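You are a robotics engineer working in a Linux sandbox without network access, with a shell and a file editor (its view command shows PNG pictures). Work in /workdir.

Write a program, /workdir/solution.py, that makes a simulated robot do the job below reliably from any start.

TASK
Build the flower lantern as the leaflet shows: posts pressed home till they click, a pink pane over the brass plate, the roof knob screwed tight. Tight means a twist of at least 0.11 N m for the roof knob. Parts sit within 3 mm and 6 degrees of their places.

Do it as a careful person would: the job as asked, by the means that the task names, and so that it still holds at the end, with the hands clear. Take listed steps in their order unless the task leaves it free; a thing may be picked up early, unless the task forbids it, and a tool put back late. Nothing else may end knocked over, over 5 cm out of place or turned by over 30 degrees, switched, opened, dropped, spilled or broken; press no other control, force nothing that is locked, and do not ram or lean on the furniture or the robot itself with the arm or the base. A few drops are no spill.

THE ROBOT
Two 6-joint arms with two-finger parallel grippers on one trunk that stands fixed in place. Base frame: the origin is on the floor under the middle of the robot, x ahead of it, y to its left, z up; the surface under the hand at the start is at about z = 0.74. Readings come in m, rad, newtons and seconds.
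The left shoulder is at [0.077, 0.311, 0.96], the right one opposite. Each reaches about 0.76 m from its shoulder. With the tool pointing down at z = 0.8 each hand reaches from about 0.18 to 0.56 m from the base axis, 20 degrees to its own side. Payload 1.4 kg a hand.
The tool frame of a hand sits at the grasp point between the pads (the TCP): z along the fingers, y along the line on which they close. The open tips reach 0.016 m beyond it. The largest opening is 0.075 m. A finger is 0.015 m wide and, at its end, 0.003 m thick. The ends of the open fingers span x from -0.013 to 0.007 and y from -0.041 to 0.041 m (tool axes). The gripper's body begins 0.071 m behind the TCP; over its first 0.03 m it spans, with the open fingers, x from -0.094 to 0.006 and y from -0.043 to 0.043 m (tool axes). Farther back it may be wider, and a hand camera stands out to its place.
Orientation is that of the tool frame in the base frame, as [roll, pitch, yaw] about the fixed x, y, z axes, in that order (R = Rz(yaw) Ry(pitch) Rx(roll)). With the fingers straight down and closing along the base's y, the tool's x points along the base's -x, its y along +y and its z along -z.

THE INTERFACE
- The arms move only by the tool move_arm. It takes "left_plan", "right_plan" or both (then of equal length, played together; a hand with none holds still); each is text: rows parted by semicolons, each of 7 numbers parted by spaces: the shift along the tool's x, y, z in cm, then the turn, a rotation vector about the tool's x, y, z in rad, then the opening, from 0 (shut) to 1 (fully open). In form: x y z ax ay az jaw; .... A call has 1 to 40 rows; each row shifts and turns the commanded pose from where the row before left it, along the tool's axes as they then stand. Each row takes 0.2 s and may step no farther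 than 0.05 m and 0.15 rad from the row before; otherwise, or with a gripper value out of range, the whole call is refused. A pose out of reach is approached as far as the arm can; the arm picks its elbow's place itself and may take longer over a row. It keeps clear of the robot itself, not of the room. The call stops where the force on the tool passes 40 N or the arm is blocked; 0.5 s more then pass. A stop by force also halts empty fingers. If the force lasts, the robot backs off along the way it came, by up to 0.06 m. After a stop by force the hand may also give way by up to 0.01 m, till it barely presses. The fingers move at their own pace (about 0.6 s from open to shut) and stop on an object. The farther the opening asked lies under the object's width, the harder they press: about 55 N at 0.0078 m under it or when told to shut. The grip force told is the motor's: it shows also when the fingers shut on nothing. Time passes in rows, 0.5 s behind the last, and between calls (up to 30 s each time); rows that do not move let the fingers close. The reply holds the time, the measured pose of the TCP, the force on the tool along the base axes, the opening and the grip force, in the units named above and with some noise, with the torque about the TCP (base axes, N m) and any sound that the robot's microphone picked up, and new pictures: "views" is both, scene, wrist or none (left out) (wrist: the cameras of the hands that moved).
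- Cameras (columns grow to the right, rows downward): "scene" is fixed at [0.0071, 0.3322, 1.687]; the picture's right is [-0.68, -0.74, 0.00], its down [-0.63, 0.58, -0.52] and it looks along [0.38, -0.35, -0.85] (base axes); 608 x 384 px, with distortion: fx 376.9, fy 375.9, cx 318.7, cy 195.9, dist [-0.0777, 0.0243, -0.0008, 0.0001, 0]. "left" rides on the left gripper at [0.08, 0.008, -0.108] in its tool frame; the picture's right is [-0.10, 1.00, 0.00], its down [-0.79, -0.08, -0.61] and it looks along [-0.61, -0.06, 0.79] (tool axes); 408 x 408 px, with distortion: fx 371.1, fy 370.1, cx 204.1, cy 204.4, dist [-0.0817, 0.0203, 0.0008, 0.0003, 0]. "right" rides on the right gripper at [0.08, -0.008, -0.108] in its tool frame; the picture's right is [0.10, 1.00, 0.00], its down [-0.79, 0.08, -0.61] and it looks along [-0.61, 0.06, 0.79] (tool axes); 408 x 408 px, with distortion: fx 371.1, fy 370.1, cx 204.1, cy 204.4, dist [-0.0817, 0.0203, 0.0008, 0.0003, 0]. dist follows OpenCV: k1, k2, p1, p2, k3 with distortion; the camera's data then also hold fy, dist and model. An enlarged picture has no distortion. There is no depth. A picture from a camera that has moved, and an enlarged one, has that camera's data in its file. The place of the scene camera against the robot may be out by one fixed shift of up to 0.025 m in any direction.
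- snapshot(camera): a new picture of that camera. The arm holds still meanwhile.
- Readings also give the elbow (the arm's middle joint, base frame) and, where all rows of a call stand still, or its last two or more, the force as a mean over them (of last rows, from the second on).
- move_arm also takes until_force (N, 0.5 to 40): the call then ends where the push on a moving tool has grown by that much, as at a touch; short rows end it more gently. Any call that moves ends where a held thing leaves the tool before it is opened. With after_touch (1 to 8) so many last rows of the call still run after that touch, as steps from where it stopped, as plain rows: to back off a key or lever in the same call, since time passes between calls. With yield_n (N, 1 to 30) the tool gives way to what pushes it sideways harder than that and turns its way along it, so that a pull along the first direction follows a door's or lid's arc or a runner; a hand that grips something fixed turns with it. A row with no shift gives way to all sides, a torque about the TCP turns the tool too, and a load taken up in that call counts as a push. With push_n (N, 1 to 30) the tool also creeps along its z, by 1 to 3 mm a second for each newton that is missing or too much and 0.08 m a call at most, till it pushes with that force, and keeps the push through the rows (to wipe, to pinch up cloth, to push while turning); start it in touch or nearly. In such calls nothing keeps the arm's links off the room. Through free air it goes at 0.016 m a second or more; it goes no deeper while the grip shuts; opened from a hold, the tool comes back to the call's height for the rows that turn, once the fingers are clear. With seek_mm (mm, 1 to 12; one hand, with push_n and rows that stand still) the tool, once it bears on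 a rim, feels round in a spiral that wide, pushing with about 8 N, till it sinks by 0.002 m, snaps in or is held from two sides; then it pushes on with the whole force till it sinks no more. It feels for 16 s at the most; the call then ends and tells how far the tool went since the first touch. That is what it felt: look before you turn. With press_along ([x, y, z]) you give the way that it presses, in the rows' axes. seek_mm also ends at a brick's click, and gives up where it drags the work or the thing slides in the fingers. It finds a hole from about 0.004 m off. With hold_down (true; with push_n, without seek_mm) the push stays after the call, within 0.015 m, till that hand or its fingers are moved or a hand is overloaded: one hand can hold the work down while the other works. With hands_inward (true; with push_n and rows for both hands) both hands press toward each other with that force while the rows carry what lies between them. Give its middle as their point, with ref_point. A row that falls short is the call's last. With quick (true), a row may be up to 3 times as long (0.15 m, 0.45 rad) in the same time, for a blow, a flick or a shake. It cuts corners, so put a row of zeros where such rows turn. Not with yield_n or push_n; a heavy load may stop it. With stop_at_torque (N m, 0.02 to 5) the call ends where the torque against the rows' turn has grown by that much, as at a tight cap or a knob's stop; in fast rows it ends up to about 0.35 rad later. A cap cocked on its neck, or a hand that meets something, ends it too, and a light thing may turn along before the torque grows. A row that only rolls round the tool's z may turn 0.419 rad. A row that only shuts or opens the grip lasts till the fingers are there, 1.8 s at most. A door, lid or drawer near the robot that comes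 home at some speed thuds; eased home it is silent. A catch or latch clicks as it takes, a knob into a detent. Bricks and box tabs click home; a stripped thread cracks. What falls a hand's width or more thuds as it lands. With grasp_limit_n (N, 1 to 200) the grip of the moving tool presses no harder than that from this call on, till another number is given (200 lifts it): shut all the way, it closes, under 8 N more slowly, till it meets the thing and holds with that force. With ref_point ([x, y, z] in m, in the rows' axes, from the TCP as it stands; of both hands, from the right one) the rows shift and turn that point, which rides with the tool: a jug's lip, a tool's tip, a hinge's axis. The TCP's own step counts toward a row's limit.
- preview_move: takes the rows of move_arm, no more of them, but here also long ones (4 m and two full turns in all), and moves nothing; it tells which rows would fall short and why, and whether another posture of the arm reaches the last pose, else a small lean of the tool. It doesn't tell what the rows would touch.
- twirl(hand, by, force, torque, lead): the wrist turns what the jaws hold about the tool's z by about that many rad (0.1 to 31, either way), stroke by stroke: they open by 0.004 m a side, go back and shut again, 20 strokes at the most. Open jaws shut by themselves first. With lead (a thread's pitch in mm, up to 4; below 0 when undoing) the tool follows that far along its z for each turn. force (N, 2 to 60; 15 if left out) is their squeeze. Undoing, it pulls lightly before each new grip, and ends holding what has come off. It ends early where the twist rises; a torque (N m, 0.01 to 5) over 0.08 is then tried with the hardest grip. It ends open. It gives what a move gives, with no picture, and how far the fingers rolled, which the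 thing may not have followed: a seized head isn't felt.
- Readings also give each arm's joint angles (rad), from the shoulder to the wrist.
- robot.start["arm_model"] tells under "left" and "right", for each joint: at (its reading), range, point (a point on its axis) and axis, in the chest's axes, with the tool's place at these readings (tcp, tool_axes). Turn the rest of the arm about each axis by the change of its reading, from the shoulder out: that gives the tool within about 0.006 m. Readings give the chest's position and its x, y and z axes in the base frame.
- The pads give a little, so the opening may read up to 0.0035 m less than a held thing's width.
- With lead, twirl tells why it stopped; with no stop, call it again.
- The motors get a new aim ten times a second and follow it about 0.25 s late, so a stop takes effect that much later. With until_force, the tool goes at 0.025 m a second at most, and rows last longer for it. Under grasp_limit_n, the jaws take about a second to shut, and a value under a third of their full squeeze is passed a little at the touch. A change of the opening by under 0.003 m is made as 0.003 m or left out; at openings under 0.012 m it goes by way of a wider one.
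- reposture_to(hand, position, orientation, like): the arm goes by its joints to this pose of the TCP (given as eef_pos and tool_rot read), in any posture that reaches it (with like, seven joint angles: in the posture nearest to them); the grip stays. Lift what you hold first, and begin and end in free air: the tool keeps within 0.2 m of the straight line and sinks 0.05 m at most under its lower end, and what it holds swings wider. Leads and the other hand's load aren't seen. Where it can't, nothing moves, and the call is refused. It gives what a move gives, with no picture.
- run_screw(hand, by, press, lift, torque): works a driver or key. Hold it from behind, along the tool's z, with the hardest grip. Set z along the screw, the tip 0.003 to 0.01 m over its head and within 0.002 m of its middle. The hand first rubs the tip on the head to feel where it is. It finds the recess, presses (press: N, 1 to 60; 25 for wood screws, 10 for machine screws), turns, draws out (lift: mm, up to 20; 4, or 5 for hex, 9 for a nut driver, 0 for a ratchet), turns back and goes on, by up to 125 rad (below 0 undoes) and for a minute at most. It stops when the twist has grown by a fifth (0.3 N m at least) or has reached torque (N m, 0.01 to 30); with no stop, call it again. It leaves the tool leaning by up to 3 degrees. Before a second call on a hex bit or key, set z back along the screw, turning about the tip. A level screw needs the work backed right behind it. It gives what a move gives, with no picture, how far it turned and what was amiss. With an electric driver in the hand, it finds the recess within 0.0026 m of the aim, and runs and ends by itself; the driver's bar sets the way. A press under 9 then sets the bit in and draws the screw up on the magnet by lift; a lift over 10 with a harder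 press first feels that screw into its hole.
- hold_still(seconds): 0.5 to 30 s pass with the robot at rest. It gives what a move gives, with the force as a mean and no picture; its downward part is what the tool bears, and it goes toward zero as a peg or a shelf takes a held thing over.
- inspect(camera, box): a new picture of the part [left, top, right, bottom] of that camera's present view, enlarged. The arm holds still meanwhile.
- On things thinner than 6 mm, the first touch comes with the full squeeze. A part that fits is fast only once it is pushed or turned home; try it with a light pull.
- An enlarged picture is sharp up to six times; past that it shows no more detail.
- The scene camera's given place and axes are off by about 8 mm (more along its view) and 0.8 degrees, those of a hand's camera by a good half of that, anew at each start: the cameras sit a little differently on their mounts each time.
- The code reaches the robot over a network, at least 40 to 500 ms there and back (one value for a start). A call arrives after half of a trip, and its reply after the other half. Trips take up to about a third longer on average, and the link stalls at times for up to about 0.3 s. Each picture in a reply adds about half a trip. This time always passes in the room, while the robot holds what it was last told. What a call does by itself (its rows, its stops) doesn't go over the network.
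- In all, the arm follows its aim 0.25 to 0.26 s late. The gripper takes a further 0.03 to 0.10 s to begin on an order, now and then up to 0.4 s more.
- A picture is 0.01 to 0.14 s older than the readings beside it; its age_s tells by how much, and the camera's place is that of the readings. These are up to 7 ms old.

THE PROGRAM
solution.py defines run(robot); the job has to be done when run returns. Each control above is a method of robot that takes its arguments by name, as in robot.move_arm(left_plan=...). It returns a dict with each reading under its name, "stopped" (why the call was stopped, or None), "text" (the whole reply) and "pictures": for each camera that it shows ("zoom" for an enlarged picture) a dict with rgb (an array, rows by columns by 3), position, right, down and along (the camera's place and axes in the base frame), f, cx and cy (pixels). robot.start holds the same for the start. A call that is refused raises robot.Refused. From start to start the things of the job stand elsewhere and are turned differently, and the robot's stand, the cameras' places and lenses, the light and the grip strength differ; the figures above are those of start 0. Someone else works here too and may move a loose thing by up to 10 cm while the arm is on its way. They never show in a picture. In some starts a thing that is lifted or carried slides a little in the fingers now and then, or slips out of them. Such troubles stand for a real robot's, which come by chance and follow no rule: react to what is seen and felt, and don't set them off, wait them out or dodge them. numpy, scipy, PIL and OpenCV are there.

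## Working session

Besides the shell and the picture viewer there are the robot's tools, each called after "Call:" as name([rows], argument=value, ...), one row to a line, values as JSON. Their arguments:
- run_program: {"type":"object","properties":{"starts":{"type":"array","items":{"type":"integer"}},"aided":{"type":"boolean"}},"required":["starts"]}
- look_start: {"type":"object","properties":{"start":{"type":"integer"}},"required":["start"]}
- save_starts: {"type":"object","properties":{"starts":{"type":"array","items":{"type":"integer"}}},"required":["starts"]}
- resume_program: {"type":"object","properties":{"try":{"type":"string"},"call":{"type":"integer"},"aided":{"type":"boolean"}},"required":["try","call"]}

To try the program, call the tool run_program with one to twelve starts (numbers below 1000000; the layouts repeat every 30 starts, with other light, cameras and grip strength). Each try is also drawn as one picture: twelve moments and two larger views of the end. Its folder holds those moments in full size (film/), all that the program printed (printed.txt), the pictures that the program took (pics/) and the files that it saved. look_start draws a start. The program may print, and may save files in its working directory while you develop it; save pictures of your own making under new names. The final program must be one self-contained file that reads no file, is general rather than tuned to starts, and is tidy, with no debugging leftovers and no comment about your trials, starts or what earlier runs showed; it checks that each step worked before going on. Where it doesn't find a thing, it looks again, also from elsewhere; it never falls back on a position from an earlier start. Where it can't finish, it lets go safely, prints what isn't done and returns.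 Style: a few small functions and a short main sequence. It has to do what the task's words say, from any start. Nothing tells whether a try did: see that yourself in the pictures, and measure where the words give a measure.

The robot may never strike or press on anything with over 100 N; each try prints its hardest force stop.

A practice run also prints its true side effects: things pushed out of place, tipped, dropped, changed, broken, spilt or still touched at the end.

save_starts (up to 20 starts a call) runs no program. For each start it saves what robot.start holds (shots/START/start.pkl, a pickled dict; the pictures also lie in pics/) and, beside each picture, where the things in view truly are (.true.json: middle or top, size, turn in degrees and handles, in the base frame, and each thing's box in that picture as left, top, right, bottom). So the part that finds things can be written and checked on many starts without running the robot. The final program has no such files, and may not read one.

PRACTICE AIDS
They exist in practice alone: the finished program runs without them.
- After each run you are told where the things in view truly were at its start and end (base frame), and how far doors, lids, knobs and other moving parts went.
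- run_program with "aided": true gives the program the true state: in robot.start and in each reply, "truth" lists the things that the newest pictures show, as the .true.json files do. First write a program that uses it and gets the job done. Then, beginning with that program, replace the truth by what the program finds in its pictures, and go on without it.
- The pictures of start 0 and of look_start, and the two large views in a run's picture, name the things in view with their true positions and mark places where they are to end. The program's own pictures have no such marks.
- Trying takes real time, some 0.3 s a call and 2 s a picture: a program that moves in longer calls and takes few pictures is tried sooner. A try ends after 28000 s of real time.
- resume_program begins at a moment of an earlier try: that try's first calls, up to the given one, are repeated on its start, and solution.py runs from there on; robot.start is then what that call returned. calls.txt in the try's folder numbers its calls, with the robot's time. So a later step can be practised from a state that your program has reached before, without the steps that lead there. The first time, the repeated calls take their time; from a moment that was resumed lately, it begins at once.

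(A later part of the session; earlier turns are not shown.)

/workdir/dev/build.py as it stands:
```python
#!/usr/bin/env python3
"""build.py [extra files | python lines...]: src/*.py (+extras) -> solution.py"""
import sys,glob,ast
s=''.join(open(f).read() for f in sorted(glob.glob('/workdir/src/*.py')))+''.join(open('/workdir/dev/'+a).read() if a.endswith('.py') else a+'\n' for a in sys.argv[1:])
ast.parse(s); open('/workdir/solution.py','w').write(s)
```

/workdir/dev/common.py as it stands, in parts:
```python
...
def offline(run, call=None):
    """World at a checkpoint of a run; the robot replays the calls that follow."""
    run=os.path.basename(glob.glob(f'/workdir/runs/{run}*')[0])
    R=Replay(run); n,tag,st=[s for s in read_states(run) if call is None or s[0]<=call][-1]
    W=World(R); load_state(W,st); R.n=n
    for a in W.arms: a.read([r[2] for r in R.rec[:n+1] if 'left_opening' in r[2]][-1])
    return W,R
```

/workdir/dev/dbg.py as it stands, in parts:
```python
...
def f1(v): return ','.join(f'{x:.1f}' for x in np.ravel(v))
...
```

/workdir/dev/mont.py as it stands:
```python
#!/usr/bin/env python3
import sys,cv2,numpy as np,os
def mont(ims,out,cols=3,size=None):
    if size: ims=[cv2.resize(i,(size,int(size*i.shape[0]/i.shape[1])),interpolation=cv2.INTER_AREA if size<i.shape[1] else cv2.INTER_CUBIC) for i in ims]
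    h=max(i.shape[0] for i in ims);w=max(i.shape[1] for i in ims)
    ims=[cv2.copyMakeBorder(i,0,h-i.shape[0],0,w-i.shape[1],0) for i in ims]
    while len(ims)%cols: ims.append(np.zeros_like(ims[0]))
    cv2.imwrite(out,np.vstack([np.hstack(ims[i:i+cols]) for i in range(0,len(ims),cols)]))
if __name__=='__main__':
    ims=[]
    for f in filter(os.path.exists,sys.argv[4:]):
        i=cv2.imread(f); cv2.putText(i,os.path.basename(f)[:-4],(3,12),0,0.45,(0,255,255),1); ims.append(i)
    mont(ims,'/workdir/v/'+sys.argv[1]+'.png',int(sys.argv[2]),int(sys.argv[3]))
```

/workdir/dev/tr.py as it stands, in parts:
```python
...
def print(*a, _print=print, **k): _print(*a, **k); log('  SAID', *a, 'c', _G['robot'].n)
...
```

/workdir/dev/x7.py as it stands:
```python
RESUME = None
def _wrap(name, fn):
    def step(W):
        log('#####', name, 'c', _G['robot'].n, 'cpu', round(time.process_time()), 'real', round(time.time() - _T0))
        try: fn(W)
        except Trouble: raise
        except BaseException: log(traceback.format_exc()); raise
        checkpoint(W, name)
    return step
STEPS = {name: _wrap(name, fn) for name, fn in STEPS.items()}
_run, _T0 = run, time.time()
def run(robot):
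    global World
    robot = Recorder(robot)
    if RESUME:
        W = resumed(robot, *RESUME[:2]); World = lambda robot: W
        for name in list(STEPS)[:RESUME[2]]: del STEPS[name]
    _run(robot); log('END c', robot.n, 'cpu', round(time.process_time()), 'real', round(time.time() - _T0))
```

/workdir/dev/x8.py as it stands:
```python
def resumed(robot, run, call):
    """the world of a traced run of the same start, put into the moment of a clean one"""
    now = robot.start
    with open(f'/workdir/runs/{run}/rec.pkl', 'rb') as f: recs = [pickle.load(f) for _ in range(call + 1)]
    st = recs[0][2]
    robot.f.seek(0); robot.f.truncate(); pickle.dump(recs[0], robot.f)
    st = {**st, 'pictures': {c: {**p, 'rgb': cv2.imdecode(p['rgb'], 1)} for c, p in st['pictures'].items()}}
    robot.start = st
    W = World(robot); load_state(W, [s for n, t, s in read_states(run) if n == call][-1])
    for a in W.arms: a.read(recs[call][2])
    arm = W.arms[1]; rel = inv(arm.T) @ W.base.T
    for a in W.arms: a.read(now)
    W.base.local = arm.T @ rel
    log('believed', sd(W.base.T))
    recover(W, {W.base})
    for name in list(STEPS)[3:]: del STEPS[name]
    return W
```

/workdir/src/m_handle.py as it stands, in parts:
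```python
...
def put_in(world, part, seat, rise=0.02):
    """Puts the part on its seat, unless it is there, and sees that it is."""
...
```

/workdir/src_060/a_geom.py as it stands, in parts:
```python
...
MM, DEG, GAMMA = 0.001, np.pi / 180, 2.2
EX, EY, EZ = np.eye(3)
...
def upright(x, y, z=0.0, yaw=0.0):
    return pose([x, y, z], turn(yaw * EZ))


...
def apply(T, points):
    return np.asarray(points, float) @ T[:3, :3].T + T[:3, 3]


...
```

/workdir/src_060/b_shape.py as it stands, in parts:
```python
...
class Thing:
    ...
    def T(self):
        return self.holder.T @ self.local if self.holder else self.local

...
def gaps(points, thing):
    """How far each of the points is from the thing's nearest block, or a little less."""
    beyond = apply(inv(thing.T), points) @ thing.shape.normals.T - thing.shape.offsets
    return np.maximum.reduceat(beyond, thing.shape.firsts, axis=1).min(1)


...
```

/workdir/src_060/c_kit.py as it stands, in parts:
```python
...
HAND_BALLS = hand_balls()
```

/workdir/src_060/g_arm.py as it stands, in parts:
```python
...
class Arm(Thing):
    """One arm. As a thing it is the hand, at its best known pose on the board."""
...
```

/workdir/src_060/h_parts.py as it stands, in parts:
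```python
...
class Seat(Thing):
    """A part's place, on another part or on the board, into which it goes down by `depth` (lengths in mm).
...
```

```bash
cd /workdir/runs/060_start518/pics; python3 /workdir/dev/mont.py a 4 400 057_left.png 059_left.png 062_left.png 107_left.png 117_left.png 120_left.png 131_left.png 135_left.png; sed -n 78,122p ../calls.txt | tr '\n' ';'; cd /workdir/dev; sed -i 's/list(STEPS)\[3:\]/list(STEPS)[4:]/' x8.py; ./build.py dbg.py tr.py x7.py x8.py "RESUME=('061_start518',153,2)"
```

```text
78 208.5 s inspect;79 210.6 s move_arm;80 212.2 s move_arm;81 212.2 s snapshot;82 213.6 s move_arm;83 214.6 s move_arm;84 215.6 s move_arm;85 216.6 s move_arm;86 218.0 s move_arm;87 218.1 s snapshot;88 224.1 s move_arm;89 228.3 s move_arm;90 228.3 s snapshot;91 230.3 s move_arm;92 231.3 s move_arm;93 232.3 s move_arm;94 233.2 s move_arm;95 234.2 s move_arm;96 235.2 s move_arm;97 236.2 s move_arm;98 237.7 s move_arm;99 237.8 s snapshot;100 239.1 s move_arm;101 243.6 s move_arm;102 243.6 s snapshot;103 245.1 s move_arm;104 246.1 s move_arm;105 247.1 s move_arm;106 248.1 s move_arm;107 249.1 s move_arm;108 250.1 s move_arm;109 251.0 s move_arm;110 252.0 s move_arm;111 253.0 s move_arm;112 253.1 s snapshot;113 253.6 s inspect;114 255.4 s move_arm;115 257.0 s move_arm;116 257.1 s snapshot;117 258.6 s move_arm;118 259.6 s move_arm;119 261.4 s move_arm;120 261.4 s snapshot;121 267.3 s move_arm;122 271.9 s move_arm;
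```

View /workdir/v/a.png

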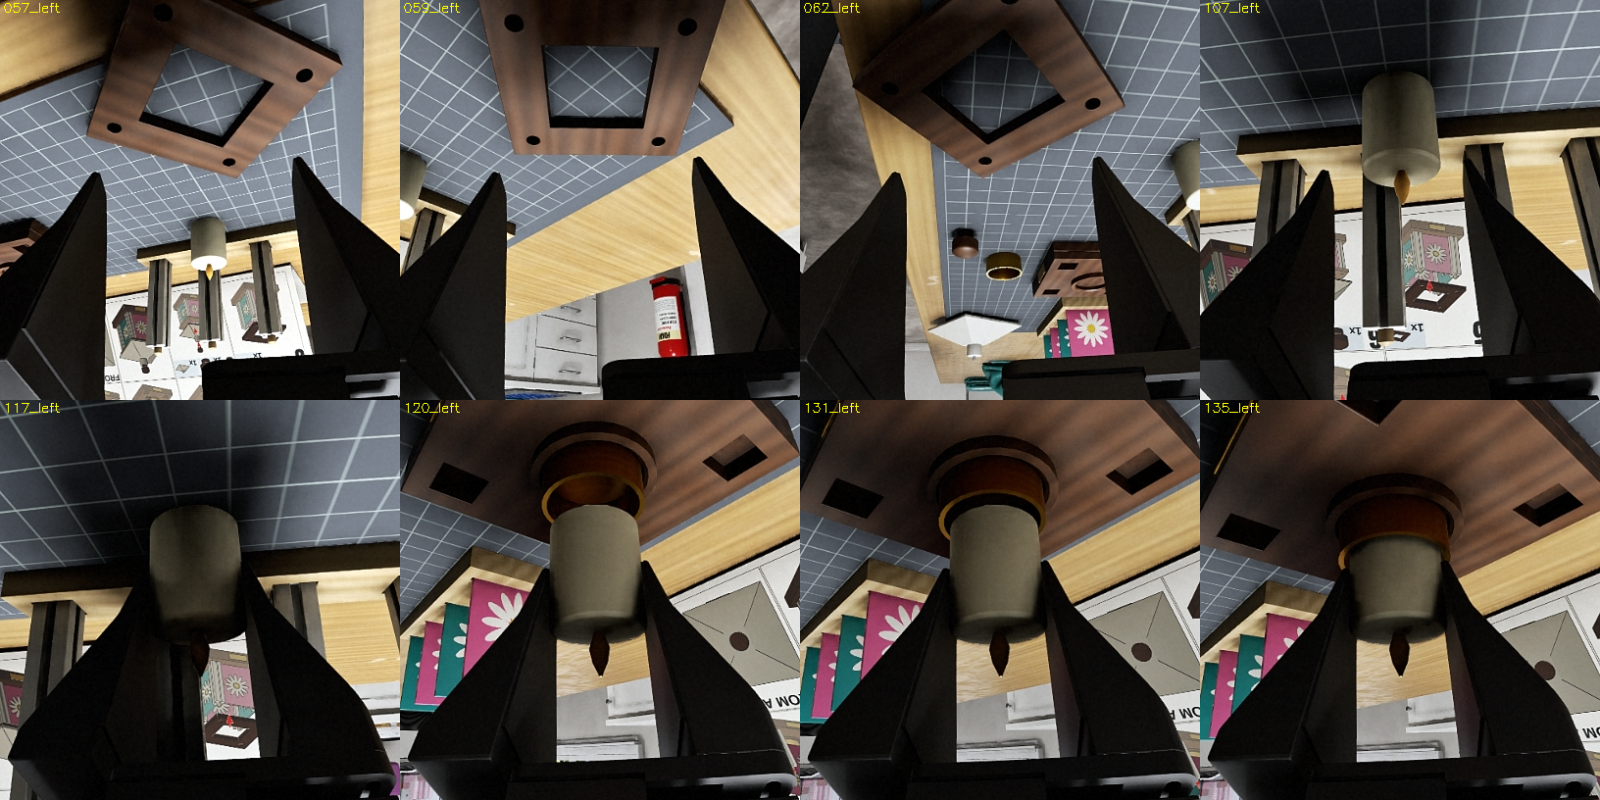

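Call:
resume_program(try="060_start518", call=132, aided=true)

```text
start 518: the program ran to its end; ended at 736 s after 303 calls; force stops 0; side effects: none; picture: runs/064_start518/film.png
truly, at the start (base frame, m): candle cup middle [0.377, -0.038, 0.758], turned 8.0 degrees; battery candle middle [0.51, 0.174, 0.778], turned 6.0 degrees; flower pane middle [0.536, -0.202, 0.797], turned 0.0 degrees; flower pane middle [0.536, -0.262, 0.797], turned 0.0 degrees; flower pane middle [0.536, -0.382, 0.797], turned 0.0 degrees; flower pane middle [0.536, -0.322, 0.797], turned 0.0 degrees; top frame middle [0.341, 0.229, 0.753], turned 44.0 degrees; lantern roof middle [0.354, -0.347, 0.783], turned 147.0 degrees; lantern post middle [0.553, 0.28, 0.807], turned -90.0 degrees; lantern post middle [0.553, 0.22, 0.807], turned -90.0 degrees; lantern post middle [0.553, 0.16, 0.807], turned -90.0 degrees; lantern post middle [0.553, 0.1, 0.807], turned -90.0 degrees; roof knob middle [0.328, 0.03, 0.762], turned 11.0 degrees; lantern base middle [0.493, -0.05, 0.763], turned -90.0 degrees; work board middle [0.448, -0.05, 0.753], turned -90.0 degrees
truly, at the end (base frame, m): candle cup middle [0.369, -0.157, 0.782], turned -9.0 degrees; battery candle middle [0.37, -0.157, 0.806], turned -39.0 degrees; flower pane middle [0.536, -0.202, 0.797], turned 0.0 degrees; flower pane middle [0.536, -0.262, 0.797], turned 0.0 degrees; flower pane middle [0.536, -0.382, 0.797], turned 0.0 degrees; flower pane middle [0.536, -0.322, 0.797], turned 0.0 degrees; top frame middle [0.341, 0.229, 0.753], turned 44.0 degrees; lantern roof middle [0.354, -0.347, 0.783], turned 147.0 degrees; lantern post middle [0.325, -0.11, 0.821], turned 179.0 degrees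; lantern post middle [0.323, -0.2, 0.821], turned 179.0 degrees; lantern post middle [0.415, -0.112, 0.821], turned 179.0 degrees; lantern post middle [0.413, -0.202, 0.821], turned 179.0 degrees; roof knob middle [0.328, 0.03, 0.762], turned 11.0 degrees; lantern base middle [0.369, -0.156, 0.763], turned -91.0 degrees
Trying again, as the post stuck in the mouth of its place.
The lantern is built.
```

```bash
cd /workdir/dev; ./sm 064_start518; grep -n "== post" ../runs/064_start518/log.txt; awk '/== post/{n++} n>=3' ../runs/064_start518/log.txt | cut -c1-190 | head -120
```

```text
  FIND ['base'] c 0
  located base lead 1.00 1.00 3 -124.2,-105.8,11.7 lean .3 yaw -1.3
#setting c8 
  FIND ['cup', 'candle'] c 8
  located cup lead 1.00 1.00 3 on base -123.9,-106.5,34.1 lean .6 yaw -16.0
  located candle lead 1.00 1.00 6 on cup -123.4,-106.9,49.9 lean .6 yaw -46.5 cup; cand; base;
#posts c20 [l*30.0][r10.0] post;[r15.0](snap)[l30.0](snap) post;[l30.0]
  SAID Trying again, as the post stuck in the mouth of its place. c 171
  FIND ['post', 'base'] c 171
  located base lead 1.00 1.00 3 -124.2,-105.9,11.8 lean .2 yaw -1.2[l30.3]
  located post lead .75 .98 3 -27.6,342.7,55.0 lean .3 yaw -.4
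#posts c193  post; post;[l30.0] post;[r15.0](snap)[l20.0] post;[r15.0](snap)
  SAID The lantern is built. c 301
END c 303 cpu 57 real 529
28:== post c 20 t 328.2
66:== post c 82 t 417.1
90:== post c 127 t 470.6
137:== post c 193 t 582.8
139:== post c 193 t 582.8
141:== post c 193 t 582.8
175:== post c 247 t 658.8
== post c 127 t 470.6
  chose left  tilt 30.0 -4.5,0.0,59.4 headings -0.0,-91.4
  n0128 pick l board 86/89  0.2,-1.6,-0.6,0.3,0.0,0.1
  settled post 0.77 2.6,-0.2,-0.1,-0.3,0.8,-0.8
  n0136 pick l board 63/69  0.4,1.2,-0.0,-0.1,0.1,-0.1
  SHIFTED -1.1,-0.0,-0.9,-0.1,0.2,-0.0
  picked True 0.0192 -0.6,-0.1,0.3,-0.3,-0.3,0.2
  n0141 watch l board 39/44  1.2,2.2,-0.2,-0.3,0.2,-0.1 | base 24/28 0.1,-0.1,-0.0,0.0,0.0,0.1 | post 42/71 0.0,-0.1,-0.0,-0.1,-0.0,-0.0
  n0151 watch l board 33/36  1.0,-0.2,0.9,0.1,0.1,-0.0 | base 45/60 0.2,0.5,-0.0,-0.0,-0.0,-0.1 | post 62/92 0.0,0.1,0.1,0.0,-0.0,-0.0
  settled base 0.81 -0.0,0.1,-0.0,-0.0,0.0,-0.0
  n0156 watch l board 38/43  0.5,0.3,0.1,-0.1,0.1,0.0 | base 52/58 -0.0,-0.5,0.0,0.0,0.0,0.1 | post 61/92 0.0,0.1,0.1,0.0,-0.0,-0.0
  settled base 0.85 0.0,-0.0,0.0,-0.0,0.0,-0.0
  n0161 watch l board 40/43  -0.0,0.3,-0.1,-0.1,-0.0,0.0 | base 50/60 0.2,0.0,-0.0,-0.0,-0.0,-0.0 | post 60/92 0.1,0.1,0.1,0.1,-0.1,-0.0
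  settled base 0.85 0.0,-0.0,0.0,-0.0,0.0,-0.0
  aligned -0.0,0.8,13.7,0.2,-0.0,0.0 -4.2,5.7,0.4
  pushed 5 -1.8,-0.1,6.5,0.0,0.2,0.1 4.2,-5.2,8.7
  n0164 watch l board 31/33  -0.7,0.0,-0.2,-0.0,-0.1,0.1 | base 32/34 0.1,0.3,-0.0,-0.0,-0.0,-0.1 | post 39/66 0.0,-0.0,-0.0,-0.0,-0.0,0.0
  entered -0.8,-0.1,6.9,0.0,0.1,0.1 4.2,-5.2,8.7
  pushed 5 -0.8,-0.7,6.6,-0.0,0.1,-0.0 1.5,-2.7,7.4
  pushed 5 -1.0,-0.4,6.4,-0.1,0.1,0.1 1.5,-1.4,9.1
  pushed 5 -0.8,-0.4,6.6,-0.1,0.0,0.1 0.6,-1.6,7.6
  pushed 5 -0.7,-0.4,6.5,-0.1,0.0,0.1 0.5,-0.9,7.1
  pushed 8 -0.3,-1.2,6.2,-0.2,0.0,0.0 1.3,-3.7,11.2
  pushed 8 -0.0,-1.2,6.2,-0.2,-0.1,-0.1 1.6,-1.7,10.6
  SAID Trying again, as the post stuck in the mouth of its place. c 171
  FIND ['post', 'base'] c 171
  n0173 look_from r board 268/282  0.1,0.6,-0.3,-0.2,-0.0,-0.0
  n0175 look_from r board 341/345  0.0,-0.4,-0.4,0.1,-0.1,0.1
  n0177 look_from r board 186/191  -0.2,0.0,-0.0,-0.0,0.0,0.1
  settled base 0.85 -0.1,-0.1,0.1,-0.1,0.0,0.1
  located base lead 1.00 1.00 3 on None -124.2,-105.9,11.8 lean 0.2 yaw -1.2
== aside post c 178
  chose left  tilt 30.3 -4.0,-0.4,59.6 headings 0.0,0.1
  n0181 watch l board 96/97  0.6,-1.5,-0.2,0.3,0.1,0.1 | base 0/0 0.0,0.0,0.0,0.0,0.0,0.0 | post 35/72 -0.0,-0.1,0.0,-0.0,0.0,0.0
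  pushed 5 -0.5,1.4,-1.7,-0.0,-0.2,-0.3 -2.1,0.2,5.1
  sunk -0.5,1.4,-1.7,-0.0,-0.2,-0.3 -2.1,0.2,5.1
  n0187 release l board 132/138  -0.2,0.7,0.0,-0.1,-0.1,-0.1 | base 0/0 0.0,0.0,0.0,0.0,0.0,0.0
  settled post 0.92 -1.3,1.5,-0.5,0.0,0.3,-0.3
  n0188 look_from l board 160/160  -0.2,-0.8,-0.1,0.2,-0.1,0.1
  n0190 look_from l board 79/79  0.4,-0.0,-0.5,0.0,0.0,0.1
  n0192 look_from l board 528/535  0.0,0.2,-0.1,-0.0,0.0,-0.1
  settled post 0.93 -0.9,-0.2,0.2,-0.3,-0.1,0.2
  settled post 0.92 0.1,-0.3,2.3,-0.3,-0.1,4.1
  settled post 0.34 0.6,-2.4,5.1,-0.7,-1.4,-0.1
  settled post 0.42 -1.8,342.1,79.7,-179.1,0.9,-1.1
  located post lead 0.75 0.98 3 on None -27.6,342.7,55.0 lean 0.3 yaw -0.4
##### posts c 193 cpu 41 real 351
== post c 193 t 582.8
  FINAL post 0.3,0.2,0.3,-0.1,0.1,0.0
== post c 193 t 582.8
  FINAL post 0.4,0.0,-0.0,0.0,0.1,-0.1
== post c 193 t 582.8
  chose left  tilt 30.0 -4.5,0.0,59.4 headings -0.4,-91.2
  n0194 pick l board 138/142  -0.3,0.2,-0.1,0.0,-0.1,-0.1
  settled post 0.91 0.2,0.2,-0.1,0.2,0.1,-0.1
  n0198 pick l board 95/96  0.2,-0.6,-0.1,0.1,0.0,0.0
  SHIFTED -0.8,0.1,-2.2,0.1,0.1,0.0
  picked True 0.0192 -1.0,-0.0,-1.6,0.1,-0.1,-0.2
  n0203 watch l board 37/42  0.6,0.6,0.1,-0.1,0.1,-0.0 | base 30/31 0.0,-0.3,0.0,-0.0,0.0,-0.1 | post 48/72 -0.0,0.0,-0.0,0.0,0.0,0.0
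  n0207 watch l board 35/38  1.4,0.8,0.2,-0.1,0.2,-0.1 | base 57/61 -0.1,0.1,0.0,0.0,0.0,0.1 | post 67/94 0.0,0.1,0.1,0.1,-0.0,-0.0
  settled base 0.92 -0.0,0.0,-0.0,-0.0,0.0,0.0
  n0217 watch l board 39/41  0.4,-0.5,0.4,0.1,0.1,-0.0 | base 47/60 0.0,-0.1,-0.0,-0.0,-0.0,-0.0 | post 67/94 0.0,0.1,0.1,0.1,-0.0,-0.0
  settled base 0.77 0.0,0.0,0.0,-0.0,0.0,-0.0
  n0223 watch l board 39/42  0.4,-0.2,0.4,0.0,0.1,0.1 | base 52/60 0.1,-0.0,-0.0,0.0,0.0,0.1 | post 65/94 0.0,0.0,0.1,-0.0,-0.0,-0.0
  settled base 0.87 -0.0,0.0,0.0,-0.0,0.0,0.0
  aligned -0.3,0.2,11.3,0.0,-0.1,-0.2 -0.1,-0.1,-2.6
  pushed 5 0.9,0.4,0.5,0.0,-0.4,-0.2 -1.4,2.8,0.6
  pushed 5 0.8,-0.1,-1.9,0.0,-0.6,-0.1 2.9,-2.9,6.0
  n0227 watch l board 20/25  -0.9,0.3,-0.6,-0.1,-0.1,0.0 | base 34/39 -0.1,0.2,0.0,-0.0,-0.0,-0.1 | post 44/66 0.0,-0.0,0.0,-0.0,-0.0,0.0
  entered 1.6,0.4,-1.0,0.0,-0.7,0.0 2.9,-2.9,6.0
  sunk 1.6,0.4,-1.0,0.0,-0.7,0.0 2.9,-2.9,6.0
  n0232 release l board 36/39  -0.2,-0.2,0.6,-0.0,0.0,0.1 | base 35/40 0.1,0.1,-0.0,-0.0,0.0,-0.0
  settled post 0.94 -1.3,-0.2,1.6,-0.1,0.8,0.2
  FINAL post 0.7,0.5,1.1,-0.0,-0.0,0.2
  chose right  tilt 15.0 0.0,-2.3,59.3 headings -1.0,-1.2
  n0234 pick r board 254/265  0.3,0.6,-0.0,-0.1,0.1,-0.1
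  settled post 0.94 -0.8,1.2,-0.1,0.2,-0.0,-0.6
  n0239 pick r board 106/122  0.5,0.2,0.0,0.0,0.0,-0.1
  picked True 0.0193 -0.7,0.0,0.0,-0.2,-0.0,-0.1
  pushed 8 0.2,0.8,0.1,0.1,-0.1,-0.1 0.1,-0.3,9.2
  pushed 12 0.2,0.8,-0.2,0.1,-0.1,-0.1 0.1,0.4,14.5
    c243 move_arm {'push_n': 16} heard: snap
  pushed 16 0.1,0.5,-1.1,0.2,-0.2,-0.0 0.2,0.5,16.5
  n0247 release r board 231/233  0.0,-0.1,-0.0,0.0,0.0,0.2 | base 132/157 0.2,0.0,-0.0,0.0,0.0,0.0
  settled post 0.94 0.1,-0.4,0.6,-0.2,0.4,90.0
== post c 247 t 658.8
  chose left  tilt 20.0 -3.1,0.0,73.4 headings -0.0,-91.2
  n0249 pick l board 90/94  0.2,0.5,-0.2,-0.0,0.0,-0.1
  settled post 0.94 -1.3,-0.1,0.2,0.1,0.5,-0.6
  n0254 pick l board 71/77  1.0,-0.4,0.5,0.0,0.2,0.1
  SHIFTED -1.0,0.5,0.1,0.3,0.2,0.0
  picked True 0.0192 2.6,-0.1,2.3,0.4,0.0,-0.3
  SHIFTED 0.7,-0.0,-0.9,-0.0,0.0,0.0
  n0259 watch l board 38/39  0.4,0.8,-0.4,-0.1,0.0,-0.0 | base 102/120 -0.3,-0.0,0.0,-0.0,-0.0,-0.1 | post 78/103 -0.0,-0.0,0.0,-0.0,0.0,0.0
  n0269 watch l board 42/46  0.4,0.0,0.2,0.0,0.1,-0.1 | base 162/183 0.1,-0.5,0.0,-0.0,-0.0,-0.0 | post 96/130 0.1,0.1,0.0,0.1,-0.1,0.0
  settled base 0.90 0.0,-0.0,-0.0,-0.0,-0.0,-0.0
  n0274 watch l board 42/45  0.4,1.0,-0.4,-0.1,0.0,-0.1 | base 155/179 -0.1,-0.1,0.0,-0.0,-0.0,0.0 | post 98/130 0.0,0.1,0.0,0.0,-0.0,0.0
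  settled base 0.89 0.0,0.0,-0.0,-0.0,-0.0,0.0
  n0278 watch l board 39/43  0.2,0.1,0.0,0.0,0.0,0.0 | base 152/176 0.0,0.1,-0.0,-0.0,-0.0,-0.0 | post 95/130 0.1,0.1,-0.0,0.1,-0.0,0.0
  settled base 0.89 0.0,-0.0,-0.0,-0.0,-0.0,0.0
  aligned -0.4,-0.3,11.7,-0.1,0.0,0.2 0.3,0.8,-0.7
  pushed 5 0.1,-0.4,3.7,-0.0,-0.1,0.2 -1.1,0.3,1.4
  pushed 5 -0.0,-0.7,-0.1,0.1,-0.0,0.2 1.3,-1.3,6.3
  n0282 watch l board 32/34  -0.1,0.7,-0.6,-0.1,-0.0,-0.0 | base 104/123 -0.1,0.3,-0.0,0.0,-0.0,0.1 | post 64/96 0.0,-0.0,0.0,-0.0,-0.0,0.0
  entered 0.2,0.1,0.5,0.0,-0.1,0.2 1.3,-1.3,6.3
  sunk 0.2,0.1,0.5,0.0,-0.1,0.2 1.3,-1.3,6.3
  n0286 release l board 41/43  0.1,-0.4,0.3,0.1,0.1,0.1 | base 106/137 0.2,0.3,-0.0,-0.0,-0.0,0.0
  settled post 0.90 0.6,-0.3,0.1,-0.1,0.0,0.1
  FINAL post 1.0,0.3,0.8,-0.0,0.0,0.1
  chose right  tilt 15.0 0.0,-2.3,59.3 headings -1.1,-1.2
  n0288 pick r board 271/284  0.3,0.3,-0.1,-0.1,0.0,-0.1
  settled post 0.93 -0.4,0.2,0.1,-0.4,-0.0,-0.2
  n0293 pick r board 129/140  0.3,0.3,-0.1,-0.0,0.1,-0.1
  picked True 0.0192 -0.6,0.1,-0.5,0.2,-0.0,-0.1
  pushed 8 0.2,0.4,0.1,-0.3,-0.0,-0.1 -1.2,1.9,9.8
  pushed 12 0.2,0.4,-0.2,-0.3,-0.0,-0.1 -1.6,0.2,14.5
    c297 move_arm {'push_n': 16} heard: snap
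  pushed 16 0.4,0.1,-1.6,-0.4,-0.0,-0.0 0.8,0.4,17.7
  n0301 release r board 264/272  0.1,-0.4,-0.1,-0.0,0.1,0.1 | base 81/134 0.2,-0.3,-0.0,-0.0,0.0,-0.0
  settled post 0.93 0.3,0.1,0.8,0.1,-0.1,90.0
```

```bash
cd /workdir/dev; grep -n "HAND_BALLS" -B1 -A14 ../src/c_kit.py | sed -n 1,60p; grep -n "def clearance" -A16 ../src/*.py; grep -n "== candle" -A22 ../runs/061_start518/log.txt | cut -c1-170 | head -40; cat t18.py all.sh
```

```text
150-
151:HAND_BALLS = hand_balls()
../src/b_shape.py:123:def clearance(points, radii, things, enough=0.03):
../src/b_shape.py-124-    """The least room between balls round the points and the things."""
../src/b_shape.py-125-    room, middle = enough, points.mean(0)
../src/b_shape.py-126-    extent = (np.linalg.norm(points - middle, axis=1) + radii).max()
../src/b_shape.py-127-    for thing in things:
../src/b_shape.py-128-        if math.dist(middle, thing.T[:3, 3]) < extent + thing.shape.radius + room:
../src/b_shape.py-129-            room = min(room, (gaps(points, thing) - radii).min())
../src/b_shape.py-130-    return room
104:== candle c 96 t 225.5
105-  chose left  tilt 30.0 -4.5,0.0,38.4 headings 0.0,-44.6
106-  n0098 pick l board 125/126  1.0,-1.3,-1.2,0.2,0.1,0.3
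107-  settled candle 0.72 0.3,0.0,-0.2,0.2,-0.3,-0.0
108-  n0103 pick l board 86/90  -0.0,1.1,-0.3,-0.1,0.0,-0.0
109-  picked True 0.0347 -0.9,-0.2,0.3,-0.2,-0.5,-0.1
110-  n0107 watch l board 108/108  1.6,1.0,0.2,0.0,0.3,0.1 | cup 29/32 -0.0,-0.3,0.0,0.0,-0.0,-0.0 | base 127/141 0.2,-0.4,-0.0,0.0,-0.0,-0.2 | candle 51/57 0.0,0.0,0.0,0
111-  n0112 watch l board 94/96  0.9,0.3,0.6,-0.1,0.2,0.0 | cup 48/64 0.1,0.0,0.0,0.0,-0.0,0.0 | base 138/161 -0.0,0.0,0.0,-0.0,-0.0,0.0 | candle 65/80 0.0,0.1,0.0,0.0,-0
112-  n0123 watch l board 96/97  0.9,0.5,0.2,-0.1,0.2,0.1 | cup 50/62 -0.3,0.4,-0.0,-0.0,-0.0,0.0 | base 136/162 -0.1,-0.0,0.0,-0.0,-0.0,0.0 | candle 69/80 0.0,0.1,0.0,0.
113-  n0130 watch l board 96/97  0.5,0.4,0.3,-0.0,0.1,-0.1 | cup 48/62 -0.0,-0.1,0.0,0.0,-0.0,-0.0 | base 136/162 0.1,-0.2,-0.0,0.0,-0.0,-0.0 | candle 67/80 0.0,0.0,0.0,-
114-  n0134 watch l board 97/100  0.4,0.4,0.1,-0.0,0.1,-0.0 | cup 49/62 -0.0,0.1,-0.0,0.0,-0.0,-0.0 | base 132/157 0.1,0.1,0.0,-0.0,-0.0,-0.0 | candle 67/80 0.0,0.1,0.0,0
115-  aligned 0.0,0.3,18.6,0.1,-0.5,0.0 -1.7,2.1,-1.7
116-  pushed 5 0.8,0.4,7.0,0.2,-0.7,0.0 0.0,0.8,2.3
117-  pushed 5 0.7,-0.1,-0.5,0.1,-0.8,0.0 3.5,-1.9,9.0
118-  n0138 watch l board 79/79  -0.8,0.2,-0.9,-0.0,-0.1,-0.0 | cup 28/30 0.4,-0.2,0.0,0.0,0.0,0.0 | base 112/132 -0.3,-0.2,-0.0,-0.0,0.0,0.0 | candle 27/35 0.0,0.0,0.0,0
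119-  entered 0.7,0.4,0.8,0.2,-1.0,0.0 3.5,-1.9,9.0
120-  sunk 0.7,0.4,0.8,0.2,-1.0,0.0 3.5,-1.9,9.0
121-  n0145 release l board 146/147  0.6,-0.6,0.5,0.1,0.1,0.1 | cup 31/32 0.5,-0.4,0.0,0.0,0.0,-0.0 | base 129/153 0.2,0.6,0.0,0.0,-0.0,0.0
122-  settled candle 0.55 -0.4,-0.2,-1.7,-0.2,1.4,0.0
123-  FINAL candle 0.8,0.3,0.0,-0.0,-0.0,0.0
124-##### setting the base near c 145 cpu 247 real 592
125-== base c 145 t 280.5
126-  chose right  tilt 10.0 -1.6,0.0,42.5 headings -0.1,-0.0
--
153:== candle c 173 t 340.6
154-  FINAL candle 0.5,0.2,-0.1,-0.5,0.1,0.0
155-== base c 173 t 340.6
156-  chose right  tilt 10.0 -1.6,0.0,42.5 headings -1.5,0.0
157-  n0174 pick r board 92/97  -0.2,-0.1,-0.2,0.0,-0.0,-0.0
158-  settled base 0.78 0.1,0.0,-0.2,0.1,-0.0,0.0
159-  n0180 pick r board 15/18  0.0,0.1,-0.0,-0.0,0.0,-0.0
160-  picked True 0.0554 0.0,-0.1,0.2,-0.1,-0.2,-0.3
161-  n0185 watch r board 61/66  0.3,-0.3,0.0,0.1,0.0,-0.1 | base 71/91 -0.0,0.0,-0.0,-0.0,0.0,-0.0
162-  pushed 5 -0.1,-0.2,-0.7,-0.0,-0.1,-0.2 -1.2,1.2,4.7
163-  sunk -0.1,-0.2,-0.7,-0.0,-0.1,-0.2 -1.2,1.2,4.7
164-  n0191 release r board 179/191  0.1,-0.6,-0.0,0.0,0.1,0.0 | base 115/140 -0.5,0.5,0.0,-0.0,0.0,0.1
165-  settled base 0.83 0.0,-0.0,-0.1,-0.0,0.1,0.0
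166-  FINAL base -0.6,0.6,-0.0,-0.1,-0.0,-0.1
167-##### posts c 191 cpu 257 real 679
168-== post c 191 t 366.0
from fake import *
import traceback
_r=common.route; M=[]
def rt(world,arm,goal):
    t=time.time(); out=_r(world,arm,goal); but=world.with_load(arm); start=arm.T; t=time.time()-t
    load=np.concatenate([apply(inv(start)@t.T,t.shape.middle) for t in but]) if but else None
    P=[start]+out[::2]; r=[room(world,between(a,b,s),max(arm.jaw,arm.opening),but,load) for a,b in zip(P,P[1:]) for s in np.linspace(0,1,int(span(a,b)/.02)+2) if min(span(between(a,b,s),e) for e in (start,goal))>.12]
    if min(r+[1])<.0135 or t>4: print(f' [{min(r+[1])/MM:.0f}mm {t:.0f}s]',end='')
    if room(world,goal,max(arm.jaw,arm.opening),but,load)<.02 and len(P)>1 and P[-2][2,3]<=goal[2,3]+.001: print(' [low]',end='')
    return out
common.route=rt
_nm=common.next_move
def nm(W,p,seat,*a):
    o=_nm(W,p,seat,*a); print(f' {p.name[:4]}:{o[0].side[0]}{tilt_of(o[3]@o[1]):.0f}'+('' if o[2] is seat else '*%.0f,%.0f'%tuple(o[3][:2,3]*100)),end='',flush=True); return o
common.next_move=nm
for s in map(int,sys.argv[1:]):
    W,R=fake_world(s); t=time.time(); print(s,end='')
    if s==10: W.knob.local=W.knob.local@pose([0,0,.028],turn(np.pi*EX))
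    if s==19: W.candle.local=W.candle.local@pose([0,0,.018],turn(np.pi/2*EY))@pose([0,0,-.025])
    try:
        for f in list(STEPS.values())[1:]: f(W)
        for a in W.arms: stand_clear(W,a)
    except Trouble as e: print(' !!',e,end='')
    print(' |',f1(W.base.T[:2,3]/MM),R.n,R.rows,f'{R.short:.3f} {time.time()-t:.0f}s',flush=True)
export OMP_NUM_THREADS=1; (timeout 575 python3 $1 $(seq 0 2 28) > /tmp/a.txt 2>&1 &  timeout 575 python3 $1 $(seq 1 2 29) > /tmp/b.txt 2>&1; wait); cat /tmp/a.txt /tmp/b.txt | sed 's/post://g; s/pane://g'
```

```bash
cd /workdir/dev; cat ../src/g_arm.py; grep -n "checkpoint" dbg.py tr.py
```

```text
def camera_pose(picture):
    axes = np.c_[picture["right"], picture["down"], picture["along"]]
    return pose(picture["position"], Rotation.from_matrix(axes).as_matrix())


class Arm(Thing):
    """One arm. As a thing it is the hand, at its best known pose on the board."""

    def __init__(self, robot, side):
        super().__init__(None, np.eye(4), name=side)
        self.robot, self.side, self.sign = robot, side, 1 if side == "left" else -1
        self.joints = Chain(robot.start, side)
        self.calibration = Calibration(self.joints, upright(-0.47, 0, -0.748))
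        self.angles, self.jaw, self.held = np.array(robot.start[side + "_joint angles"])[JOINTS], OPEN, None
        self.home, self.located, self.barred = hand_pose([0.25, self.sign * 0.42, 0.99], 0, 0), False, []
        self.read(robot.start)
        self.mount = inv(self.reading) @ camera_pose(robot.start["pictures"][side])

    def read(self, reply):
        side, angles = self.side, np.array(reply[self.side + "_joint angles"])[JOINTS]
        self.calibration.travelled(angles - self.angles)
        self.reply, self.angles = reply, angles
        self.reading = pose(reply[side + "_eef_pos"], Rotation.from_euler("xyz", reply[side + "_tool_rot"]).as_matrix())
        self.force, self.opening = np.array(reply[side + "_wrist_force"]), reply[side + "_opening"]
        self.shape = hand_shape(self.opening)
        self.local = self.calibration.predict(self.angles, self.reading)
        self.errors = self.calibration.errors(self.angles, self.calibration.state)

    def posture(self, T):
        """The joints' readings for a pose of the hand on the board, and how far the arm falls short of it."""
        return self.joints.solve(inv(self.calibration.robot_on_board) @ T, self.errors)

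    @property
    def shoulder(self):
        return apply(self.calibration.robot_on_board, self.joints.points[0])

    def reading_for(self, T):
        """What the motors have to read for the hand to be truly at that pose."""
        reading = self.reading @ inv(self.local) @ T
        return reading @ inv(self.calibration.predict(self.posture(T)[0], reading)) @ T

    def rows(self, start, end, stride=0.03, swing=0.11):
        shift, rotation = end[:3, 3] - start[:3, 3], turn_vector(inv(start) @ end)
        n = int(np.ceil(max(np.linalg.norm(shift) / stride, np.linalg.norm(rotation) / swing, 1e-3)))
        return [np.r_[100 * shift / n @ start[:3, :3] @ turn(rotation * i / n), rotation / n, self.jaw / OPEN]
                for i in range(n)]

    def still(self, count=1):
        return [np.r_[np.zeros(6), self.jaw / OPEN]] * count

    def send(self, rows, **options):
        """Plays the rows; returns why they were stopped, if they were."""
        for first in range(0, len(rows), 40):
            plan = "; ".join(" ".join(f"{value:.5f}" for value in row) for row in rows[first:first + 40])
            self.read(self.robot.move_arm(**{self.side + "_plan": plan}, **options))
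            if self.held and any(sound in str(self.reply.get("heard")) for sound in ("snap", "click")):
                self.held.clicked = True
            if self.held and self.jaw == 0 and self.dropped():
                raise Trouble(f"the {self.held.name} slipped out of the fingers", self.forget())
            if self.reply["stopped"]:
                break
        return self.reply["stopped"]

    def dropped(self):
        return "left the tool" in (self.reply["stopped"] or "") or self.opening < 0.6 * self.held.width

    def forget(self):
        """Leaves the held part where it is, and returns it."""
        part, self.held = self.held, None
        part.hand_to(None)
        return part

    def go_by_readings(self, *readings, stride=0.03, **options):
        legs = zip((self.reading, *readings), readings)
        return self.send([row for leg in legs for row in self.rows(*leg, stride)] + self.still(), **options)

    def go(self, *goals, **options):
        stopped = self.go_by_readings(*map(self.reading_for, goals), **options)
        if goals:
            self.check_reach(goals[-1], 15 * MM)
        return stopped

    def check_reach(self, goal, slack):
        """Bars the goal if the last move fell short of it by more than the slack."""
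        if "out of reach" in self.reply["text"] and math.dist(self.T[:3, 3], goal[:3, 3]) > slack:
            self.barred.append(goal)
            raise Trouble(f"the {self.side} arm fell short", self.held)

    def steer(self, goal, points=np.zeros((1, 3)), within=0.4 * MM):
        """Small corrections till the hand is at the goal, as judged at points that ride with it, or meets something."""
        for slack in np.linspace(1, 2, 9):
            off = apply(self.T, points) - apply(goal, points)
            miss = step_of(inv(self.T) @ goal)
            there = (np.abs(off) < slack * within * np.array([1, 1, 2.5])).all() and np.linalg.norm(miss[3:]) < slack * DEG
            bearing_down = self.force[2] > 12 and off[:, 2].mean() > 0
            if there or bearing_down or self.go_by_readings(self.reading @ nudge(0.7 * miss)):
                return
            self.check_reach(goal, 3 * MM)

    def grip(self, opening, **options):
        self.jaw = min(opening, OPEN)
        return self.send(self.still(), **options)

    def picture(self):
        return self.robot.snapshot(camera=self.side)["pictures"][self.side]

    def view(self):
        return View(self.picture(), self.mount, self)

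    def close_views(self, view, points, half=68):
        """Enlarged pictures round those of the points that the view shows."""
        pixels = view.project(points)
        middles = np.clip(pixels[view.inside(pixels, 0)], half, view.size - half).astype(int)
        boxes = [[int(edge) for edge in (*(middle - half), *(middle + half))] for middle in middles]
        return [View(self.robot.inspect(camera=self.side, box=box)["pictures"]["zoom"], self.mount, self) for box in boxes]

    def doubt(self):
        return self.calibration.covariance(self.angles, self.reading)

    def learn(self, fit):
        self.calibration.learn(self.angles, self.reading, self.local, fit.doubt(self))

    def fit_mount(self, picture):
        """Finds how the camera sits on the hand from the outline of the open fingers; tells whether it did."""
        dimmed, fingers, tried = {**picture, "rgb": np.clip(picture["rgb"], 25, 80)}, Thing(finger_outline(), np.eye(4)), []
        for ahead in (0, -8, 8, -16, 16, -24, 24):
            view = View(dimmed, self.mount @ pose(ahead * MM * EZ))
            fit = Fit({view: spread(4, 0.4)}).refine([view], [fingers], (32, 12, 4, 2))
            tried.append((fit.share(fingers), view.local))
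        share, mount = max(tried, key=lambda entry: entry[0])
        self.mount = mount if share > 0.7 else self.mount
        return share > 0.7
dbg.py:53:def checkpoint(W, tag):
dbg.py:77:    _G['W'] = self; checkpoint(self, 'look'); c = _G['robot'].n; fit = _look(self, arm, *a, **k); _G['n'] += 1
tr.py:2:traced('put_in', lambda o, W, p, s, *a, **k: log('  FINAL', p.name, seat_err(p, s)), lambda W, p, *a, **k: (checkpoint(W, p.name), log('==', p.name, 'c', _G['robot'].n, 't', _G['robot'].last['time_s'])))
tr.py:12:traced('press_home', None, lambda W, p, seat: (_G.update(seat=seat), checkpoint(W, 'press')))
tr.py:20:traced('recover', None, lambda W, ps: ps and (checkpoint(W, 'recover'), log('  FIND', [p.name for p in ps], 'c', _G['robot'].n)))
tr.py:21:traced('set_aside', None, lambda W, p, *a, **k: (checkpoint(W, p.name), log('== aside', p.name, 'c', _G['robot'].n)))
```

```bash
cd /workdir/dev; sed -n 100,151p ../src/c_kit.py; cat > t90.py <<'E'
"""room of the hand's body to posts and panes at each recorded pose while picking loose parts"""
from common import *
W,R=offline('061_start518',96); print(R.n)
_send=Arm.send
def send(self,rows,**o):
    out=_send(self,rows,**o)
    pts=apply(self.T,HAND_BALLS[:,:3]+np.outer(HAND_BALLS[:,4],EY*self.opening/2))
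    r=[(gaps(pts,p)-HAND_BALLS[:,3]) for p in W.posts]
    k=int(np.argmin([x.min() for x in r])); i=r[k].argmin()
    print(R.n,self.side,f1(self.T[:3,3]/MM),'post',k,'room %.1f'%(r[k][i]/MM),'ball',f1(HAND_BALLS[i,:4]/MM),'F',self.force)
    if R.n>107: raise SystemExit
    return out
Arm.send=send
put_in(W,W.candle,Seat(upright(0, 0, 4 * MM), W.cup, 16))
E
python3 t90.py
```

```text
    return s.done()


def stand_shape():
    """The robot's own stand and shoulders, in the robot's frame, with the margin that its arms keep from them."""
    s = Shape()
    s.block(SQUARE * [163, 500], (1, 600), (1, 857))
    s.block(SQUARE * [120, 380], (1, 857), (1, 1000))
    return s.done()


# Along a finger: height in the tool's z, the x of its sloping edge, and its thickness.
FINGER = np.array([(16, -8, 3), (-11, -31, 7.5), (-36, -54, 18), (-60, -94, 30), (-66, -94, 30)])


def finger_outline():
    """The open fingers' outline as their own camera sees it, in the tool's frame."""
    s, toward = Shape(), unit(EX - EZ)
    for side in (-1, 1):
        corners = np.array([[7, 55.4, -36], [7, 44.9, -10.7], [7, 40.2, 16], [7, 37.5, 16], [-6.8, 37.75, 16],
                            [-43.3, 39.5, -26]]) * [1, side, 1]
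        for a, b in zip(corners, corners[1:]):
            s.line(a, b, toward, toward, piece=3.5)
    return s.done()


def hand_shape(opening):
    """The hand as blocks that hide things, a little larger than it is."""
    s = Shape()
    for side in (-1, 1):
        for levels in zip(FINGER, FINGER[1:]):
            s.hull([[x, side * (opening / MM / 2 + y), z + 1.5] for z, back, thick in levels
                    for x in (8.5, back - 2) for y in (-z / 28, thick + 2)])
    s.block(SQUARE * [54, 57], (1, -101), (1, -63.5), (-44, 0))
    s.block(SQUARE, (34, -260), (34, -101), (-44, 0))
    return s.done()


def hand_balls():
    """Balls that cover the shut hand: x, y, z, radius, and the side to which the ball goes as the hand opens."""
    balls = []
    for z in np.r_[16:-12:-4, -12:-61:-8]:
        back, thick = (np.interp(-z, -FINGER[:, 0], FINGER[:, i]) for i in (1, 2))
        balls += [[x, side * y, z, 0, side] for x in np.linspace(7, back, int((7 - back) / 7) + 2)
                  for y in (0, thick) for side in (-1, 1)]
    balls += [[x, y, z, 17, 0] for x in np.linspace(-84, -4, 6) for y in np.linspace(-42, 42, 6) for z in (-75, -95)]
    balls += [[-44, 0, z, 38, 0] for z in range(-125, -226, -25)]
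    balls += [[x, 0, -116, 12, 0] for x in range(0, 71, 14)] + [[87, 0, -117, 26, 0]]
    return np.array(balls) * [MM, MM, MM, MM, 1]


HAND_BALLS = hand_balls()
96
97 right -252.0,-366.9,247.6 post 0 room 446.0 ball -94.0,30.0,-60.0,0.0 F [-2.5  1.8 -2.6]
98 left -8.7,222.6,72.9 post 2 room 28.1 ball -67.3,22.0,-44.0,0.0 F [-4.7  1.3  1.3]
100 left 13.3,225.5,40.1 post 2 room 2.0 ball -67.3,22.0,-44.0,0.0 F [-4.8  1.8  1.7]
101 left 12.7,225.2,38.4 post 1 room 1.2 ball -67.3,0.0,-44.0,0.0 F [-4.4  1.1  2.5]
102 left 13.2,224.2,38.7 post 2 room 1.3 ball -67.3,22.0,-44.0,0.0 F [-0.3 -0.1  0.3]
103 left 13.1,224.3,38.7 post 1 room 1.1 ball -67.3,0.0,-44.0,0.0 F [0.3 0.2 1. ]
105 left 12.8,226.5,55.7 post 1 room 8.8 ball -54.0,0.0,-36.0,0.0 F [-0.2  0.3 -2.9]
106 left -5.1,3.8,93.3 post 0 room 57.8 ball -4.0,42.0,-95.0,17.0 F [-4.8  3.  -0.8]
108 left -3.7,3.3,87.7 post 0 room 58.6 ball -4.0,42.0,-95.0,17.0 F [-5.6  4.  -0.3]
```

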